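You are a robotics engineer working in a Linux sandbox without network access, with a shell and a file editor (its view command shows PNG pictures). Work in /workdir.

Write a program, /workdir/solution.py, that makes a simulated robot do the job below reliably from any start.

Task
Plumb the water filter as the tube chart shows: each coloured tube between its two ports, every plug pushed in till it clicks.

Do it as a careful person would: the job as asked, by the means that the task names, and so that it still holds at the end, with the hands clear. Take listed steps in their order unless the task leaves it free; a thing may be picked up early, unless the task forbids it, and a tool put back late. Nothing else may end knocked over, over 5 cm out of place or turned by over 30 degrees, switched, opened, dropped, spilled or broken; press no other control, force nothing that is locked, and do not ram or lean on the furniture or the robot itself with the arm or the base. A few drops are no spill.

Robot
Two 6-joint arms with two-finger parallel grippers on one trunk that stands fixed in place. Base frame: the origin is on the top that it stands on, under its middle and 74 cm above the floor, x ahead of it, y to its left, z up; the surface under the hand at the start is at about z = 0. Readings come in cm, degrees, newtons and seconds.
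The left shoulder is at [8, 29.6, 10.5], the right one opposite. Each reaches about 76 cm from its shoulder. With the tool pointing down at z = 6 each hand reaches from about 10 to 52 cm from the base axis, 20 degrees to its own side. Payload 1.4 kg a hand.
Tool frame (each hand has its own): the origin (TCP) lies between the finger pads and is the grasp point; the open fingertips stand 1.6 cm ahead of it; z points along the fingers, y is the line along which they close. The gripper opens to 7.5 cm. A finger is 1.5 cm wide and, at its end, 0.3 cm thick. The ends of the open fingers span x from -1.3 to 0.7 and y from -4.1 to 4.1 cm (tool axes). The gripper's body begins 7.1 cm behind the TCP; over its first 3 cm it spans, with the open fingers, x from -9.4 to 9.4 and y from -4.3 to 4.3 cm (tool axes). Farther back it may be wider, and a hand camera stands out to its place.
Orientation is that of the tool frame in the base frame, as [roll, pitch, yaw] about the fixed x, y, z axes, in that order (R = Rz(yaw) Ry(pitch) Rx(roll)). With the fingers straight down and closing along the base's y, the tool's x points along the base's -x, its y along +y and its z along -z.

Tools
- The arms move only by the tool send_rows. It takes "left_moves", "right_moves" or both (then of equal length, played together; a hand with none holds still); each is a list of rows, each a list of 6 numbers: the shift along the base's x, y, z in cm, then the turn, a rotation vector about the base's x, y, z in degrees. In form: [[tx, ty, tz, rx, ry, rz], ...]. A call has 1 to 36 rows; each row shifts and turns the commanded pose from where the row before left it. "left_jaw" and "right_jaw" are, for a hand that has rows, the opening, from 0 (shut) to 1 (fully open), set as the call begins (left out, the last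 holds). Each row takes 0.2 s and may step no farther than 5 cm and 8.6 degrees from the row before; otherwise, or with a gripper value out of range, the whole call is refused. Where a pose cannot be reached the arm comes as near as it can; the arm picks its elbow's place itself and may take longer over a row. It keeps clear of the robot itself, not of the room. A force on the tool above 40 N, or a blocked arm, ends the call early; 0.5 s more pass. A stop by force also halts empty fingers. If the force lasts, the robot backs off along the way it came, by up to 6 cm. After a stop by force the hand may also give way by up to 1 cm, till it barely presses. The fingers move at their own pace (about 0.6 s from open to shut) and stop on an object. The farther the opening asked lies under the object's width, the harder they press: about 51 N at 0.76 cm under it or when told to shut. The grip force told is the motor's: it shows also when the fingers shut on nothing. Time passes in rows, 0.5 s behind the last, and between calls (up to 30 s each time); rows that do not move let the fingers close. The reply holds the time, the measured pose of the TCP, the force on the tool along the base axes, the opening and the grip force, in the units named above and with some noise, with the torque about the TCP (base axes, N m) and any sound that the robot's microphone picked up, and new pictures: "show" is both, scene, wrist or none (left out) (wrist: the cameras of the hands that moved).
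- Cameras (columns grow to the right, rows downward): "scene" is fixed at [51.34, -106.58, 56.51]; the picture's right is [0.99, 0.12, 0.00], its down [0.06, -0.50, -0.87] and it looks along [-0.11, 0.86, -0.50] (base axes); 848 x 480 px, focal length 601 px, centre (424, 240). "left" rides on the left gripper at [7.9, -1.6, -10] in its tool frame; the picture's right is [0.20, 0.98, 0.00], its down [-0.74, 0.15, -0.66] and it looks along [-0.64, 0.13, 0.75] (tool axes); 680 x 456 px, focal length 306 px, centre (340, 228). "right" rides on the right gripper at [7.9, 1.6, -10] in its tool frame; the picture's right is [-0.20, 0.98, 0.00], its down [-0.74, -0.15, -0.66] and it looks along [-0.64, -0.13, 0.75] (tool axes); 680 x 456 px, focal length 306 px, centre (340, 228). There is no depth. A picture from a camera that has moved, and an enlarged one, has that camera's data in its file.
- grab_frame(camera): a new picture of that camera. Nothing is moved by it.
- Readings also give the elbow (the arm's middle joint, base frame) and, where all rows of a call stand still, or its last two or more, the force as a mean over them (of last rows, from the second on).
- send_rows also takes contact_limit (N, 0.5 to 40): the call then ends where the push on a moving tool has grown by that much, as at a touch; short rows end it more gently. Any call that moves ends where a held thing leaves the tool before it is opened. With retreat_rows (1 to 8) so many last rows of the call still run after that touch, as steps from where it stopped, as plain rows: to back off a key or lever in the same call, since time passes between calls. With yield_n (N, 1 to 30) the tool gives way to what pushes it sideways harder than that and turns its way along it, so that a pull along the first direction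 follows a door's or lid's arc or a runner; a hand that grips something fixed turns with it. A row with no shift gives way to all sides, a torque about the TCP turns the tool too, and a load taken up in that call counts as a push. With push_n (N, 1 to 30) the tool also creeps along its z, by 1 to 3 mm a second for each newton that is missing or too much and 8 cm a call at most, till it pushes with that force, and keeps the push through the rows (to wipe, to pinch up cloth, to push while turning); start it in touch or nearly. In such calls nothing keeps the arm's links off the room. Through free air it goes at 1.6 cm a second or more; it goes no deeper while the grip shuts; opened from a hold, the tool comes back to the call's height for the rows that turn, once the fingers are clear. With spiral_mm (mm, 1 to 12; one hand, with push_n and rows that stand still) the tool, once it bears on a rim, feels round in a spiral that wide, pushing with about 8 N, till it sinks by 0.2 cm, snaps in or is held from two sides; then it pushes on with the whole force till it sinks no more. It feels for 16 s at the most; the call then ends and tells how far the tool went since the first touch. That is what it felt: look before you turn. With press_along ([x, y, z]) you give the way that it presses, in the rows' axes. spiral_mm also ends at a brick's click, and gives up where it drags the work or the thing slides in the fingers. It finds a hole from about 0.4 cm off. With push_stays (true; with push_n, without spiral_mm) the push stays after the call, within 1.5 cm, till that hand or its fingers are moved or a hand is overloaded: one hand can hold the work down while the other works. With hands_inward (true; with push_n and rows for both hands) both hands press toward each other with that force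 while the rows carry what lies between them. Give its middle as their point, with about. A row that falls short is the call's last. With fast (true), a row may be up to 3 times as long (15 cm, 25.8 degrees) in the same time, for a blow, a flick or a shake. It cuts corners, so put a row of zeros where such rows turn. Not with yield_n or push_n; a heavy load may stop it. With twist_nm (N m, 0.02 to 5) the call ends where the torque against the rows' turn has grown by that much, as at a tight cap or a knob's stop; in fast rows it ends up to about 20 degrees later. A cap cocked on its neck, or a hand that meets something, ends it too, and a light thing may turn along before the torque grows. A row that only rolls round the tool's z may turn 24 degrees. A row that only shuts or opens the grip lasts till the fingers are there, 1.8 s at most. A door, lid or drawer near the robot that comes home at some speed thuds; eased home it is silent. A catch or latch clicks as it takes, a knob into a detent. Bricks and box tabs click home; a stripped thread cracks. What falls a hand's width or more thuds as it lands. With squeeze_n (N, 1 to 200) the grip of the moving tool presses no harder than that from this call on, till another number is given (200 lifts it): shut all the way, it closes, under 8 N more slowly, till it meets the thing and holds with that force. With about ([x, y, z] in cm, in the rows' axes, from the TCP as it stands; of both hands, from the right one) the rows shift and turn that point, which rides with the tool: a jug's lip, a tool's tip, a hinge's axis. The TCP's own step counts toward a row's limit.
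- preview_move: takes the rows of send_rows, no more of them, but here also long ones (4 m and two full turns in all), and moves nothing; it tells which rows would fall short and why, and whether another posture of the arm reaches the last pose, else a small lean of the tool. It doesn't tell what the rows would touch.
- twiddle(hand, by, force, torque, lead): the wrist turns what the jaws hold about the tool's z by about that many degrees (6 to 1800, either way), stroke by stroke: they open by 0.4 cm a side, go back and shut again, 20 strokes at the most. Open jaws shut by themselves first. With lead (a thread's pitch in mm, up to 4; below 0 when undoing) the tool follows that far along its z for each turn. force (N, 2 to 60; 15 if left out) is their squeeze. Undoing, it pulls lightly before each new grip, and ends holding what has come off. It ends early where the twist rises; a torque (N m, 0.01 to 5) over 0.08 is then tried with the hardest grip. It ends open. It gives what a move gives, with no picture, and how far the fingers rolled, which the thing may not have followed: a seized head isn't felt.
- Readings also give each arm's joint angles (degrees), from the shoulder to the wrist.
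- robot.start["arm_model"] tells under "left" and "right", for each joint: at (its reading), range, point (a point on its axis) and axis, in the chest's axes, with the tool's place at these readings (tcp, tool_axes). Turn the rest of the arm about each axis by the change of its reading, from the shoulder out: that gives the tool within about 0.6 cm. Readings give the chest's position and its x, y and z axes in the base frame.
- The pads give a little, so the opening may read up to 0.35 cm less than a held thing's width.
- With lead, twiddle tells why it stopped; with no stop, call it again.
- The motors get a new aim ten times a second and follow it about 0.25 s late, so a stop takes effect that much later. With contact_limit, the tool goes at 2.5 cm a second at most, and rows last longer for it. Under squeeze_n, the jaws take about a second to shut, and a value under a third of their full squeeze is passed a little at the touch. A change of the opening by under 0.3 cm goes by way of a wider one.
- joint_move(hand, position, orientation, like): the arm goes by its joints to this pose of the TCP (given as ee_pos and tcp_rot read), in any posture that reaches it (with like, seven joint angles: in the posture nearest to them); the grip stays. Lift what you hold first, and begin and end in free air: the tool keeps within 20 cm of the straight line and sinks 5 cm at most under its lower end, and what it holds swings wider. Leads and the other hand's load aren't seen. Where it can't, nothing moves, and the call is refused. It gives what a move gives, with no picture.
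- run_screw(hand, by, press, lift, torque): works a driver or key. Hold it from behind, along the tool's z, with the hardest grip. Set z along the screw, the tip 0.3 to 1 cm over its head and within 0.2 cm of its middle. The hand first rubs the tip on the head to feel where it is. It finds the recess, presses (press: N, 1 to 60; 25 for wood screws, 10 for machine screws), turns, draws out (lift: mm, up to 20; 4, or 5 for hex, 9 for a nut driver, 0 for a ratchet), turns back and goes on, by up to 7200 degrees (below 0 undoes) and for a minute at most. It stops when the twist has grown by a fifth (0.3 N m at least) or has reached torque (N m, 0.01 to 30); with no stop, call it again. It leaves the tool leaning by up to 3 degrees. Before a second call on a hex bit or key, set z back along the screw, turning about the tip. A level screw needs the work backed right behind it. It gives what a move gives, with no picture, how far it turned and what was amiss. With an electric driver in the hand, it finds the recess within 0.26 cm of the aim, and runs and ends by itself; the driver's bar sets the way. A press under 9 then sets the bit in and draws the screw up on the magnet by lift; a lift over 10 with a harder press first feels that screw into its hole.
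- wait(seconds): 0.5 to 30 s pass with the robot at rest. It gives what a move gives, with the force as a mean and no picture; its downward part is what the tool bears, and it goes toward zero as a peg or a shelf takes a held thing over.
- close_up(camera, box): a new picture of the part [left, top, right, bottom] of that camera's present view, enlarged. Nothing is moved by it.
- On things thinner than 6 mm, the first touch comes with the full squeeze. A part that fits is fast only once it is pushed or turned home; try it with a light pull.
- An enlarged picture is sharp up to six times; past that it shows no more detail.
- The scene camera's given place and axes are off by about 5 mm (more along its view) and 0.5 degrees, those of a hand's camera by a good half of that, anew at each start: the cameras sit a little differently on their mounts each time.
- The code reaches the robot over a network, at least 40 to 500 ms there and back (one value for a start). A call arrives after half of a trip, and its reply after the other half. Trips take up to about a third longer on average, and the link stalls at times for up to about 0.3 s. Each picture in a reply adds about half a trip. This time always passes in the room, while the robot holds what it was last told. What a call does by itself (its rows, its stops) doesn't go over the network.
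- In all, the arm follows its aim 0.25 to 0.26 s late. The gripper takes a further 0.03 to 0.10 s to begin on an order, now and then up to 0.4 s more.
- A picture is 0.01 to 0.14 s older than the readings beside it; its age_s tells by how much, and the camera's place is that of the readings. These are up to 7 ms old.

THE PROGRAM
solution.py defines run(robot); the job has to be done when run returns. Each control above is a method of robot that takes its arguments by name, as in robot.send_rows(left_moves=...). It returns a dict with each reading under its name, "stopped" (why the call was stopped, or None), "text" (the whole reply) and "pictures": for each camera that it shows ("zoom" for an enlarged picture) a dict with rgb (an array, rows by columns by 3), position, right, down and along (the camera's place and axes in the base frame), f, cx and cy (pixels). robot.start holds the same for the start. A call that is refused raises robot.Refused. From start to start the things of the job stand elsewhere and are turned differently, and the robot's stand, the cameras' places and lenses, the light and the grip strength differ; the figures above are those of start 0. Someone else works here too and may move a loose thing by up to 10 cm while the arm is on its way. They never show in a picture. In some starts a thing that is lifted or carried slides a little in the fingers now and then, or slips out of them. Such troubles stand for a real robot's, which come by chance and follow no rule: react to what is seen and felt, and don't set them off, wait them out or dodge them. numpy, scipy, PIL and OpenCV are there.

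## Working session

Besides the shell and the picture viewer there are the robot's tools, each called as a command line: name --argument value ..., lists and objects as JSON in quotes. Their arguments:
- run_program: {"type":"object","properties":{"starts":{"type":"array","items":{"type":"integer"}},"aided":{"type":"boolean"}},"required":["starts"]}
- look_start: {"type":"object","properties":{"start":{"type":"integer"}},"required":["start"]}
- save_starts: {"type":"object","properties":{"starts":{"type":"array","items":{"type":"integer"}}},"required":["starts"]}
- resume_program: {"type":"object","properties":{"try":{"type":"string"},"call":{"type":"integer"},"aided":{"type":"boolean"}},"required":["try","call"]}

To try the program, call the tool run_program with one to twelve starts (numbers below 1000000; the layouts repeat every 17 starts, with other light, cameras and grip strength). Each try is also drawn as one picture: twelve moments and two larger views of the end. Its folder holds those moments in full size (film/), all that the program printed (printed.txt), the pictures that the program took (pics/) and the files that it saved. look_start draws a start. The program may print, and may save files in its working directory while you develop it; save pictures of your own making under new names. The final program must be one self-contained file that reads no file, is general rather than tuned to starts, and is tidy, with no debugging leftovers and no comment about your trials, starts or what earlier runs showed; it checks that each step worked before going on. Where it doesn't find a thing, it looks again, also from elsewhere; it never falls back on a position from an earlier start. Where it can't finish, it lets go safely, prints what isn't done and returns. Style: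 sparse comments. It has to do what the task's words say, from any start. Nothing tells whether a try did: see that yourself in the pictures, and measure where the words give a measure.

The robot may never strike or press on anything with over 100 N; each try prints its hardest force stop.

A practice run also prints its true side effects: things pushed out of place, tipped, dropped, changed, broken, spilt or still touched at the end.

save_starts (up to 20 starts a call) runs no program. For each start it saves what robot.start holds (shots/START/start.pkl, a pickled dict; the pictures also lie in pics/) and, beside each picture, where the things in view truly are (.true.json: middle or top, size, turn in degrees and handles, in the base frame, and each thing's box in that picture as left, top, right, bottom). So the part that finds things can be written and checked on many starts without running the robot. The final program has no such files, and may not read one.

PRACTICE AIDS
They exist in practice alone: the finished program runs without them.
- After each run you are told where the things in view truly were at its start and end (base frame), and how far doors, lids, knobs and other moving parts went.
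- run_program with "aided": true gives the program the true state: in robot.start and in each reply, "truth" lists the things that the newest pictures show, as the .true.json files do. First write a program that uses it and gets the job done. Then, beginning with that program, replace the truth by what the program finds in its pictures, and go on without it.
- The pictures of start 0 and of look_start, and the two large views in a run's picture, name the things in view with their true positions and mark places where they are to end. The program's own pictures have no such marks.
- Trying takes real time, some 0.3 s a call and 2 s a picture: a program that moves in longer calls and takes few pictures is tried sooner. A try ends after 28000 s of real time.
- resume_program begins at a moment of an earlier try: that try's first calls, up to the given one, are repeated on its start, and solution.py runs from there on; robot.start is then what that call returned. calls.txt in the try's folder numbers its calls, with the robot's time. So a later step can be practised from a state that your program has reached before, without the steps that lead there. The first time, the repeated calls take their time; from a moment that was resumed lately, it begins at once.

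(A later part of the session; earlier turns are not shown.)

```bash
cd /workdir; wc -l parts/*; cat parts/p7_job.py
```

```text
   197 parts/p1_geometry.py
   282 parts/p2_calibration.py
   198 parts/p3_room.py
   165 parts/p4_arm.py
   333 parts/p5_sight.py
   354 parts/p6_plan.py
   545 parts/p7_job.py
  2074 total
SURVEY = np.array([(-10, -15, 92, 85, 130, -95), (25, -15, 92, 85, 135, -100), (45, -5, 85, 85, 130, -95),
                   (0, -25, 105, 84, 90, 0), (-50, -15, 92, 85, 45, 100), (-20, -15, 92, 85, 50, 95),
                   (15, -15, 92, 85, 45, 100)], float)
POKES = np.stack(grid(*[np.arange(-0.7, 0.71, 0.07)] * 2), 1)  # places ahead of and beside a hole as seen


class Tube:
    def __init__(self, colour, ports):
        self.colour, self.ports, self.seated = colour, ports, []
        self.length = 6 + 0.54 * norm(PORT_XYZ[ports[0]] - PORT_XYZ[ports[1]])  # from its plugs to its bend
        self.place = None
        self.away = self.rest = None  # once a plug is seated: the other's bearing from it, and where that should be
        self.plan, self.side = None, 1
        self.misses = self.turns = self.stands = 0


class Job:
    def __init__(self, robot):
        self.arm = Arm(robot)
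        self.room, self.cal = self.arm.room, self.arm.cal
        self.white, self.tubes = None, []
        self.held = None  # the plug's middle and axis in the tool's axes, and the side of the other plug
        self.taken = None  # the tool's pose when it closed, and the plug's
        self.offsets = [np.array([-0.04, 0])]  # how far ahead of and beside their pictures the holes have been felt

    def port(self, index):
        return apply(self.cal.board, PORT_XYZ[index])

    def shots(self, tube, views):
        return [(view, tint(view, tube.colour, self.white)) for view in views]

    def survey(self):
        """Parks the left arm, and finds the filter, the chart and the tubes."""
        arm, views, chart = self.arm, [], None
        left, right = arm.posture('left'), arm.posture()
        arm.follow([left, np.r_[left[0], -15, 110, 80, 90, 0], PARKED], 'left')
        arm.follow([right, np.r_[right[0], -20, 100, 82, 90, 0]], gap=0)
        for swing in (0, 12, -12):
            for q in SURVEY + [swing, 0, 0, 0, 0, 0]:
                if arm.follow([arm.posture(), q]):
                    raise Setback('the arm was stopped while looking round')
                views.append(arm.look())
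            if calibrate(self.cal, views):
                self.white = plate_colour(views, self.cal.board)
                chart = read_chart(views, self.cal.board, self.white)
            if chart:
                break
        else:
            raise Setback('the filter and its chart could not be made out')
        self.room.chart = chart[0]
        self.tubes = [Tube(*item) for item in chart[1].items()]
        views = [table_view(view, self.room) for view in views]
        for tube in self.tubes:
            shots = self.shots(tube, views)
            plugs = lying_plugs(shots, self.cal.board[:3, 3], 54)
            if plugs:
                self.note_lying(tube, plugs, tube_trace(shots, plugs))
        self.room.span_table()
        self.tubes = plumbing_order(self.room, self.tubes)

    def note_lying(self, tube, plugs, trace=()):
        tube.place = np.mean([plug[0] for plug in plugs], 0)
        parts = [plug_rod(*plug[:2]) for plug in plugs]
        if len(trace):
            parts.append(np.c_[trace, trace, np.full(len(trace), 0.5)])
        else:
            parts += [rods([middle, middle - tube.length * axis], 0.5) for middle, axis, _ in plugs]
        self.room.tubes[tube.colour] = np.concatenate(parts)

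    def look_at(self, points, slopes, distances, *more):
        arm = self.arm
        arm.travel(vantage(self.room, arm.posture(), arm.gap, np.atleast_2d(points), slopes, distances, *more))
        view = arm.look()
        self.follow_filter(view)
        return view

    def follow_filter(self, view):
        """Keeps up with the filter, should it have been moved; tells whether this view shows where it is."""
        empty, board = np.setdiff1d(np.arange(len(PORTS)), list(self.room.plugged)).astype(int), self.cal.board
        ports, eye = self.port(empty), view.camera[:3, 3]
        due = (view.sees(ports[:, None] + np.c_[RING, np.zeros(8)]).all(1) & (angle(eye - ports, UP) < 55)).sum()
        if due < 2:
            return False
        for reach in (0.5, 1.7, None):
            guess = board if reach else (find_board(view, board) or [None])[0]
            moved, agree = (None, 0) if guess is None else match_board(view, guess, empty, reach or 0.5)
            if agree >= max(2, due / 2) or (reach == 0.5 and agree >= due / 3):
                break
        else:
            return False
        change = moved @ inverse(board)
        if norm(apply(change, ports) - ports).min() > 0.3 and agree > 1:
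            self.cal.board = moved
            for tube in self.tubes:
                tube.plan = None if norm(moved[:3, 3] - board[:3, 3]) > 1.5 else tube.plan
                if tube.seated:
                    parts, tube.rest = self.room.tubes[tube.colour], apply(change, tube.rest)
                    parts[:, :6] = apply(change, parts[:, :6].reshape(-1, 3)).reshape(-1, 6)
        return True

    def search_spots(self, tube):
        x, y = grid(np.arange(-10, 80, 18.), np.arange(-80, 40, 18.))
        spots = np.stack([x, y, np.full_like(x, 2)], 1)
        spots = spots[(self.room.overhang(spots) < 8) & (self.room.firm_distance(spots) > 0)]
        if tube.place is None:
            return spots
        return np.r_[[tube.place], spots[np.argsort(norm(spots - tube.place))]]

    def find_free(self, tube):
        """The plugs of a tube that is in no port: where it was last, or else anywhere on the table."""
        for k, spot in enumerate(self.search_spots(tube)):
            try:
                view = self.look_at(spot, (0., 15, 30), (30, 36) if k else (22, 26, 30))
                shots = self.shots(tube, [table_view(view, self.room)])
                plugs = lying_plugs(shots, spot, 20)
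                if plugs and (k or len(plugs) < 2 or norm(plugs[0][0] - spot) > 7):
                    spot = plugs[0][0]
                    view = self.look_at(spot, (0., 15, 30), (22, 26, 30))
                    shots = self.shots(tube, [table_view(view, self.room)])
                    plugs = lying_plugs(shots, spot, 16)
                if plugs and tube.misses < 2:
                    self.note_lying(tube, plugs, tube_trace(shots, plugs))
                    return plugs
                if plugs or self.room.firm_distance(spot, False) < 8:
                    plugs = self.find_raised(tube, plugs[0][0] if plugs else spot * [1, 1, 0] + 4 * UP, 14, [view])
                if plugs:
                    self.note_lying(tube, plugs)
                    return plugs
            except Setback:
                continue
        raise Setback('it is nowhere to be seen')

    def another_view(self, tube, spots, views, slopes, distances, wide):
        """Adds to the views of these spots one from elsewhere."""
        spots, eyes = np.atleast_2d(spots), [view.camera[:3, 3] for view in views]
        view = self.look_at(np.r_[spots + 0.8 * UP, spots - 0.8 * UP], slopes, distances, eyes, [tube.colour], wide)
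        views.append(filter_view(view, self.room))

    def find_raised(self, tube, centre, reach, views=()):
        """The loose plugs near a point, in any pose, from two views or more."""
        views, spots = [filter_view(view, self.room) for view in views], centre
        for sure in (None, 0.58, 0.5, 0.44)[len(views):]:
            self.another_view(tube, spots, views, (15., 30, 45), (26, 31, 36), False)
            if sure:
                plugs = raised_plugs(self.shots(tube, views), self.room, centre, reach)
                if plugs and plugs[0][2] > sure - 0.1 * (tube.colour == 'black'):
                    return plugs
                spots = [plug[0] for plug in plugs] or spots
        return []

    def find_hanging(self, tube):
        """The free plug of a tube whose other plug is seated."""
        views, spots = [], tube.rest
        for sure in (None, 0.48, 0.38, 0.28):
            self.another_view(tube, spots, views, (30., 40, 52), (20, 24, 29), True)
            if sure:
                plug = hanging_plug(self.shots(tube, views), self.room, *self.stance(tube), tube.length, tube.rest)
                if plug[2] > sure:
                    return plug
                spots = [plug[0], tube.rest]
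        for plug in self.find_raised(tube, self.stance(tube)[0], 24):
            return plug
        raise Setback('its second plug is not to be seen')

    def confirm(self, tube, plug, closing, lies):
        """Takes a last look at a plug from near by; gives its middle and axis."""
        view, (middle, axis) = self.arm.look(), plug[:2]
        steep = angle(view.camera[:3, 3] - middle, -axis) > 40
        frame = np.stack([axis, closing, np.cross(axis, closing)], 1)
        spread = [0.35 if steep else 0.05, 0.35, 0, 0, 0, 4] if lies else [0.03, 0.15, 0.15, 0, 0, 0]
        *seen, match = fit_plug(self.shots(tube, [view]), middle, axis, spread, frame, pull=0.005)
        if match[0] < 0.24 and tube.misses % 2 == 0:
            raise Setback('its plug is not where it was')
        return seen if lies and match[0] > 0.35 else (middle, axis)

    def close_on(self, T, middle, axis, side, behind=0):
        """Shuts the fingers on a plug, or on the tube this far behind it."""
        arm = self.arm
        arm.settle(T, apply(inverse(T), middle - behind * axis), 3)
        if not 0.3 < arm.grip(0.15 * bool(behind)) < 1.6:
            raise Setback('the fingers missed its plug')
        slipped = arm.gap < 1.1 and not behind
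        middle = middle + 1.7 * axis * (slipped and arm.gap < 0.8)
        self.held, self.taken = (*grip_of(arm.tool, middle, axis), side), (arm.tool, (middle, axis))
        if slipped:
            raise Setback('the fingers closed behind its plug')

    def take(self, tube, plug, theta, spin, skew, others):
        """Takes a plug of a free tube from above."""
        aimed, wide = turn(skew * UP) @ plug[1], OPEN + abs(skew) / 40
        closing, T = spun(aimed, theta, spin), grasps(plug[0], aimed, theta, spin)
        roomy = self.room.distance(plug[0] + np.array([[-0.6], [0.6]]) * wide * closing, [tube.colour]).min() > 0.8
        gap, shift = finger_room(plug, closing, others, wide if roomy and abs(closing[2]) < 0.2 else wide - OPEN + NARROW)
        self.arm.travel(self.cal.reading(shifted(T, shift + 5 * UP)), gap)
        middle, axis = self.confirm(tube, plug, spun(plug[1], theta, spin), lies_flat(plug))
        aimed = turn(skew * UP) @ axis
        T = shifted(grasps(middle, aimed, theta, spin), shift - 0.5 * abs(closing[2]) * lies_flat(plug) * UP)
        self.arm.slide(drawn_back(T, aimed, -1.6 * np.sign(theta), 0))
        self.close_on(T, middle, aimed, np.sign((others[0][0] - middle) @ closing))

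    def take_hanging(self, tube, plug, theta, spin, behind=0):
        T = drawn_back(grasps(plug[0] - behind * plug[1], plug[1], theta, spin), plug[1], -0.5 * bool(behind), 0)
        way = way_out(self.room, T, plug[1], AJAR)[::-1]
        self.arm.travel(self.cal.reading(way[0]), AJAR)
        self.confirm(tube, plug, T[:3, 1], False)
        self.arm.slide(*way[1:], T, contact_limit=14)
        self.close_on(T, *plug[:2], 0, behind)

    def load(self, tube):
        """The points that a carried tube fills, for poses of the tool."""
        middle, axis, side = self.held

        def points(tool):
            return densify(hanging_line(apply(tool, middle), tool[:, :3, :3] @ axis, side * tool[:, :3, 1], tube.length))

        return points

    def still_holds(self, least=1.05):
        if not least < self.arm.gap < 1.6:
            raise Setback('it slipped from the fingers')

    def lift(self, tube):
        """Lifts the hand straight up, as far as it reaches."""
        poses = shifted(self.arm.tool, np.arange(max(LIFT + 1.8 - self.arm.tool[2, 3], 1))[:, None] * UP)
        self.arm.slide(poses[max(np.flatnonzero(joint_room(self.cal.reading(poses)) > 2), default=0)], step=2)
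        self.room.tubes.pop(tube.colour, None)
        self.still_holds(0.3)

    def lay_down(self, tube, T):
        arm = self.arm
        arm.travel(self.cal.reading(shifted(T, LIFT * UP)), load=self.load(tube))
        self.still_holds(0.3)
        arm.slide(shifted(T, 0.6 * UP))
        arm.settle(T, tries=2)
        middle, axis, side = self.held
        middle, axis = apply(T, middle), unit(T[:3, :3] @ axis * [1, 1, 0])
        self.note_lying(tube, [(middle + k * side * U_WIDTH * T[:3, 1], axis, 1) for k in (0, 1)])
        arm.grip(2.6)
        self.held = None
        arm.slide(shifted(T, 6 * UP), step=2)

    def places(self, tube, start, anyhow):
        """Where a tube may be laid to be picked at the slant, or (with anyhow) else from straight above."""
        places = [places_to_lay(self.room, tube.colour, tube.length, tube.side, start, theta) for theta in (SLANT, PLUMB)[:1 + anyhow]]
        return [np.concatenate(values) for values in zip(*places)]

    def first_plug(self, tube):
        """Takes a plug of a free tube to its port, or else lays the tube so that this can be done."""
        plugs = self.find_free(tube)
        tube.plan = tube.plan or first_ports(self.room, tube.colour, tube.ports, tube.length)
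        if not tube.plan:
            raise Setback('its ports are out of reach')
        tube.side = max(tube.plan, key=tube.plan.get)
        options, top = pick_options(self.room, tube.colour, plugs), tube.plan[tube.side][0]
        for rating, side, plug, theta, spin, skew, others in options:
            if theta == SLANT and abs(spin) < 10 and rating > -0.3 and tube.plan.get(side, (-9,))[0] > top - 0.3 - 0.15 * tube.turns:
                self.take(tube, plug, theta, spin, skew, others)
                self.lift(tube)
                _, port, bearing = tube.plan[side]
                self.arm.travel(self.cal.reading(self.over(self.port(port), bearing, *FIRST)), load=self.load(tube))
                self.seat(tube, port, bearing, FIRST)
                return
        places = self.places(tube, tube.place, tube.turns % 2 == 0)
        option = turning_pick(self.room, tube.colour, options, places)
        if option is None:
            raise Setback('it lies out of reach')
        self.take(tube, *option[2:])
        self.lift(tube)
        self.put_back(tube, places)
        tube.turns += 1

    def put_back(self, tube, places):
        rating, T = lay_way(self.room, tube.colour, self.held, places)
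        if rating < -5:
            raise Setback('there is no place to lay it')
        self.lay_down(tube, T)

    def second_plug(self, tube):
        arm, room, plug = self.arm, self.room, self.find_hanging(tube)
        (seat, away), port = self.stance(tube), np.setdiff1d(tube.ports, tube.seated)[0]
        self.note_hanging(tube, plug)
        ends = end_ease(room, self.port(port), tube.colour)
        rating, theta, spin, bearing = second_grasp(room, tube.colour, seat, plug, tube.length, ends)
        if plug[0][2] < LOW and rating + 0.5 * tube.stands < detour_rating(room, tube.colour, seat, away, tube.length, ends):
            self.raise_plug(tube, plug)
        elif rating > -5:
            self.take_hanging(tube, plug, theta, spin)
            arm.slide(shifted(arm.tool, lift_of(plug)), self.over(self.port(port), bearing, *SECOND))
            self.seat(tube, port, bearing, SECOND)
        else:
            raise Setback('its second plug is out of reach')

    def raise_plug(self, tube, plug):
        """Takes the tube above a plug that hangs too low, and stands the plug on a cartridge."""
        behind, anywhere = max(ON_CREST - plug[0][2], 2.4), dict.fromkeys(np.arange(-45, -24, 5.), 0 * BEARINGS)
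        seat, away = self.stance(tube)
        middle = perch(self.room, seat, away)[0]
        goal = middle, leaning(seat, away, middle)
        rating, theta, spin, _ = second_grasp(self.room, tube.colour, seat, (plug[0] - behind * plug[1], plug[1]), tube.length,
                                              anywhere, setting_down(plug, goal))
        tube.stands += 1
        if rating < -5:
            raise Setback('it hangs out of reach')
        self.take_hanging(tube, plug, theta, spin, behind)
        self.stand(tube, goal)

    def stand(self, tube, goal):
        """Leaves a second plug in a pose beside the first."""
        arm, T = self.arm, self.taken[0]
        T = setting_down((apply(T, self.held[0]), T[:3, :3] @ self.held[1]), goal) @ T
        if norm(T[:3, 3] - arm.tool[:3, 3]) > 1:
            arm.slide(shifted(arm.tool, lift_of([apply(arm.tool, self.held[0])])), shifted(T, lift_of(goal)))
            arm.settle(shifted(T, 0.9 * UP), self.tip(), 2)
            arm.slide(T)
        arm.grip(AJAR)
        self.held = None
        self.note_hanging(tube, goal)
        arm.slide(*way_out(self.room, arm.tool, goal[1], arm.gap))

    def stance(self, tube):
        """The middle of a tube's first plug, and the way from there to where the other would hang by itself."""
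        return self.port(tube.seated[0]) + PLUG_FRONT * UP, self.room.across(tube.away)

    def note_hanging(self, tube, plug):
        tube.rest = plug[0]
        self.room.tubes[tube.colour] = arch_rods(self.stance(tube)[0], *plug[:2], tube.length)

    def tip(self):
        return self.held[0] + PLUG_TIP * self.held[1]

    def over(self, hole, bearing, height, back=0.0):
        """The tool's pose with the held plug upright and its tip this high over a hole."""
        T = holding((self.tip(), self.held[1]), hole + height * UP, -UP, self.room.across(bearing))
        return drawn_back(T, -UP, back, 0)

    def depth(self):
        return PORT_TOP - apply(self.arm.tool, self.tip())[2]

    def sight_hole(self, tube, port):
        """Where the port's hole is seen from just behind it; where the tube hides it, its neighbours tell."""
        arm, start, before, guess = self.arm, self.arm.tool, self.port(port), None
        for aside in (0, 1.8, -1.8):
            if aside:
                arm.slide(shifted(start, aside * start[:3, 1] + 0.5 * UP))
            view = arm.look()
            pixels = locate_ports(view, self.port(port)[None], 0.6)[1]
            if not len(pixels) and self.follow_filter(view):
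                if norm(self.port(port) - before) > 2:
                    raise Setback('its port is not where it was')
                ports = self.port(np.argsort(norm(PORT_XYZ - PORT_XYZ[port])))
                found, seen = locate_ports(view, ports, 0.6)
                if len(found):
                    guess, pixels = view.on_level(seen[0], PORT_TOP) + ports[0] - ports[found[0]], seen[found == 0]
            if len(pixels):
                return view.on_level(pixels[0], PORT_TOP)
        if guess is None and not tube.misses:
            raise Setback('its port is not to be seen')
        return self.port(port) if guess is None else guess

    def measure_grip(self):
        """Finds out how the plug sits in the fingers; the bigger a change, the clearer it has to be. Tells its size."""
        self.still_holds()
        view = self.arm.close_up(apply(self.arm.tool, self.held[0]), 2.4)
        grip, match = held_plug(view, self.cal.tool(view.q), self.held)
        change = angle(grip[1], self.held[1])
        if match < min(0.85 + 0.012 * change, 1):
            return 0
        self.held = (*grip, self.held[2])
        return change

    def other_plug(self, tube, rest=None):
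        """Over what point the tube's free plug is seen beside the held one; it should be at `rest`, or else hang freely."""
        view = filter_view(self.arm.look(), self.room)
        held, away = apply(self.arm.tool, self.held[0]), unit(self.held[2] * self.arm.tool[:3, 1] * [1, 1, 0])
        rest = held + BESIDE * away - sag(tube.length) * UP if rest is None else rest
        middle, _, match = hanging_plug(self.shots(tube, [view]), self.room, held, away, tube.length, rest)
        return (middle if match > 0.3 else rest) * [1, 1, 0]

    def land(self, tube, hole, bearing, shift):
        """Lowers a first plug by way of a shift from its hole, so that the other comes to stand on a cartridge."""
        arm, clear = self.arm, sag(tube.length) + 0.4
        arm.slide(self.over(hole + shift, bearing, FIRST[0]), self.over(hole + shift, bearing, clear), step=1, rest=8)
        error = (hole + shift + BESIDE * self.held[2] * self.room.across(bearing)) * [1, 1, 0] - self.other_plug(tube)
        T = shifted(arm.tool, error * (norm(error) < 1.5))
        arm.settle(T, self.tip(), 2)
        arm.slide(shifted(T, (0.6 + self.depth()) * UP), self.over(hole, bearing, 0.7), step=0.5)

    def seat(self, tube, port, bearing, hover):
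        """Feels the held plug into a port, pushes it home and lets go."""
        arm, room = self.arm, self.room
        odds = (1 + norm((POKES - np.mean(self.offsets, 0)) / [0.2, 0.17]) ** 2) ** -1.7
        for tries in range(4):
            hole = self.sight_hole(tube, port)
            change = self.measure_grip()
            rated = port_ease(room, hole, self.held, tube.colour, hover, -1) - (wrap(BEARINGS - bearing) / 18) ** 2
            if rated.max() > -3:
                bearing = BEARINGS[rated.argmax()]
            elif change > 6:
                raise Setback('its plug is too far askew in the fingers')
            seat, away = hole + PLUG_FRONT * UP, self.held[2] * room.across(bearing)
            rest, shift = (seat, None) if tube.seated else rest_place(room, seat, away, tube.length)
            if shift is None:
                arm.slide(self.over(hole, bearing, hover[0]), self.over(hole, bearing, 0.7))
            else:
                self.land(tube, hole, bearing, shift)
            found = self.find_hole(hole, bearing, odds)
            if found is not None:
                if shift is not None and tries < 2 and not arm.clicks and norm((self.other_plug(tube, rest) - rest)[:2]) > 1.4:
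                    arm.press(self.tip(), (self.over(found, bearing, 0.7), 0, 4))
                elif self.push_home(found, bearing, hole):
                    break
            arm.slide(shifted(arm.tool, (hover[0] + self.depth()) * UP), self.over(hole, bearing, *hover))
        else:
            raise Setback('its plug did not go in')
        arm.grip(AJAR)
        tube.seated.append(port)
        tube.away, tube.misses, self.held = bearing + 180 * (self.held[2] < 0), 0, None
        self.note_hanging(tube, (rest, -UP if len(tube.seated) > 1 else leaning(seat, away, rest)))
        way = way_out(room, arm.tool, -UP, arm.gap)
        room.plugged.add(port)
        arm.slide(*way)

    def find_hole(self, hole, bearing, odds):
        """Pokes round where a hole should be till the stem sinks in; gives the place, or None.

        The odds of each place of POKES fall as it is tried.
        """
        arm, tip = self.arm, self.tip()
        axes = self.room.across(bearing + np.array([90, 0]))
        spots, catch = hole + POKES @ axes, np.exp(-(norm(POKES[:, None] - POKES) / 0.2) ** 2)
        aim, arm.clicks, rim = spots[(catch @ odds).argmax()], 0, 9
        for _ in range(7):
            above, below = self.over(aim, bearing, 0.5), self.over(aim, bearing, -0.45)
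            arm.settle(above, tip, 2)
            arm.press(tip, (shifted(above, (arm.tool[2, 3] - above[2, 3]) * UP), 0, 0), (below, 0, 3), (below, 0, 1), (below, 8, 2))
            depth = self.depth()
            rim = min(rim, depth)
            if norm(arm.force[:2]) > 7.5:
                raise Setback('the hand bears on something beside the port')
            if depth > 2 and not arm.clicks:
                break
            if depth > min(0.7, rim + 0.5) or arm.clicks:
                odds *= 0.05 + catch[norm(spots - aim).argmin()]
                return aim
            self.still_holds()
            odds *= 1 - 0.9 * np.exp(-(norm((spots - apply(arm.tool, tip) - 0.12 * axes[0])[:, :2]) / 0.19) ** 4)
            aim = spots[(catch @ odds).argmax()]
            arm.press(tip, (shifted(above, 0.3 * UP), 0, 3), (self.over(aim, bearing, 0.7), 0, 2))
        return None

    def push_home(self, hole, bearing, seen):
        """Pushes a plug whose stem is in its hole till it clicks; tells whether it then stands a light pull."""
        arm, seated = self.arm, self.over(hole, bearing, -STEM)
        for force in (21, 26, 30):
            if not arm.clicks:
                arm.press(self.tip(), (seated, force, 4))
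        pushed = max(self.depth(), STEM + 0.3)
        for force in (6, 10, 14):
            arm.press(self.tip(), (seated, -force, 5))
            risen = pushed - self.depth()
            if risen > 1.5 or arm.force[2] < -3:
                break
        offset = self.room.across(bearing + np.array([90, 0])) @ (apply(arm.tool, self.tip()) - seen)
        arm.press(self.tip(), (seated, 0, 2))
        self.still_holds()
        if risen > 1.5 or not arm.clicks:
            return False
        self.offsets.append(np.clip(offset, -0.4, 0.4))
        return True

    def let_go(self, tube):
        """Puts down what the hand holds and gets the hand clear."""
        arm = self.arm
        try:
            if self.held is not None and arm.gap > 0.3:
                if tube.seated:
                    self.stand(tube, self.taken[1])
                else:
                    self.lift(tube)
                    self.put_back(tube, self.places(tube, arm.tool[:3, 3], True))
                return
        except Setback:
            pass
        if self.held is not None and not tube.seated:
            if arm.gap > 0.3:
                arm.sink()
            tube.place = arm.tool[:3, 3] * [1, 1, 0] + PLUG_RADIUS * UP
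        self.held = None
        arm.grip(3.0)
        arm.back_off()

    def step(self, tube):
        try:
            self.second_plug(tube) if tube.seated else self.first_plug(tube)
        except Setback as setback:
            print(f'{tube.colour} tube: {setback}')
            tube.misses += 1
            self.room.mishaps.append(self.arm.tool)
            self.let_go(tube)
            tube.plan = None
            if tube.misses % 2 == 0 or 'port' in str(setback):
                self.inspect()

    def inspect(self):
        """Looks over the filter, and takes ports that are empty off the list of those done."""
        for y in (10, -10):
            try:
                view = self.look_at(apply(self.cal.board, [0, y, PORT_TOP + 1]), (0., 15, 30, 45), (30, 36, 42), (), COLOURS, True)
            except Setback:
                continue
            empty = set(locate_ports(view, self.port(np.arange(len(PORTS))), 0.3)[0])
            self.room.plugged -= empty
            for tube in self.tubes:
                if set(tube.seated) & empty:
                    print(f'{tube.colour} tube: a plug has come out')
                    tube.place, tube.seated = self.stance(tube)[0], [port for port in tube.seated if port not in empty]
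                    if tube.seated:
                        tube.away = azimuth(PORT_XYZ[sum(tube.ports) - tube.seated[0]] - PORT_XYZ[tube.seated[0]])
                        tube.rest = rest_place(self.room, *self.stance(tube), tube.length)[0]

    def plumb(self):
        for _ in range(2):
            for tube in self.tubes:
                tube.misses, steps = 0, 0
                while len(tube.seated) < 2 and tube.misses < 6 and steps < 14:
                    self.step(tube)
                    steps += 1
            self.inspect()
            if all(len(tube.seated) == 2 for tube in self.tubes):
                return


def run(robot):
    job = Job(robot)
    try:
        job.survey()
        job.plumb()
    except (Setback, robot.Refused) as setback:
        print(f'Stopped: {setback}')
    for tube in job.tubes:
        missing = [PORT_NAMES[port] for port in tube.ports if port not in tube.seated]
        if missing:
            print(f'Not done: the {tube.colour} tube is not plugged into {" and ".join(missing)}')
    if job.tubes and all(len(tube.seated) == 2 for tube in job.tubes):
        print('All tubes are plugged in.')
```

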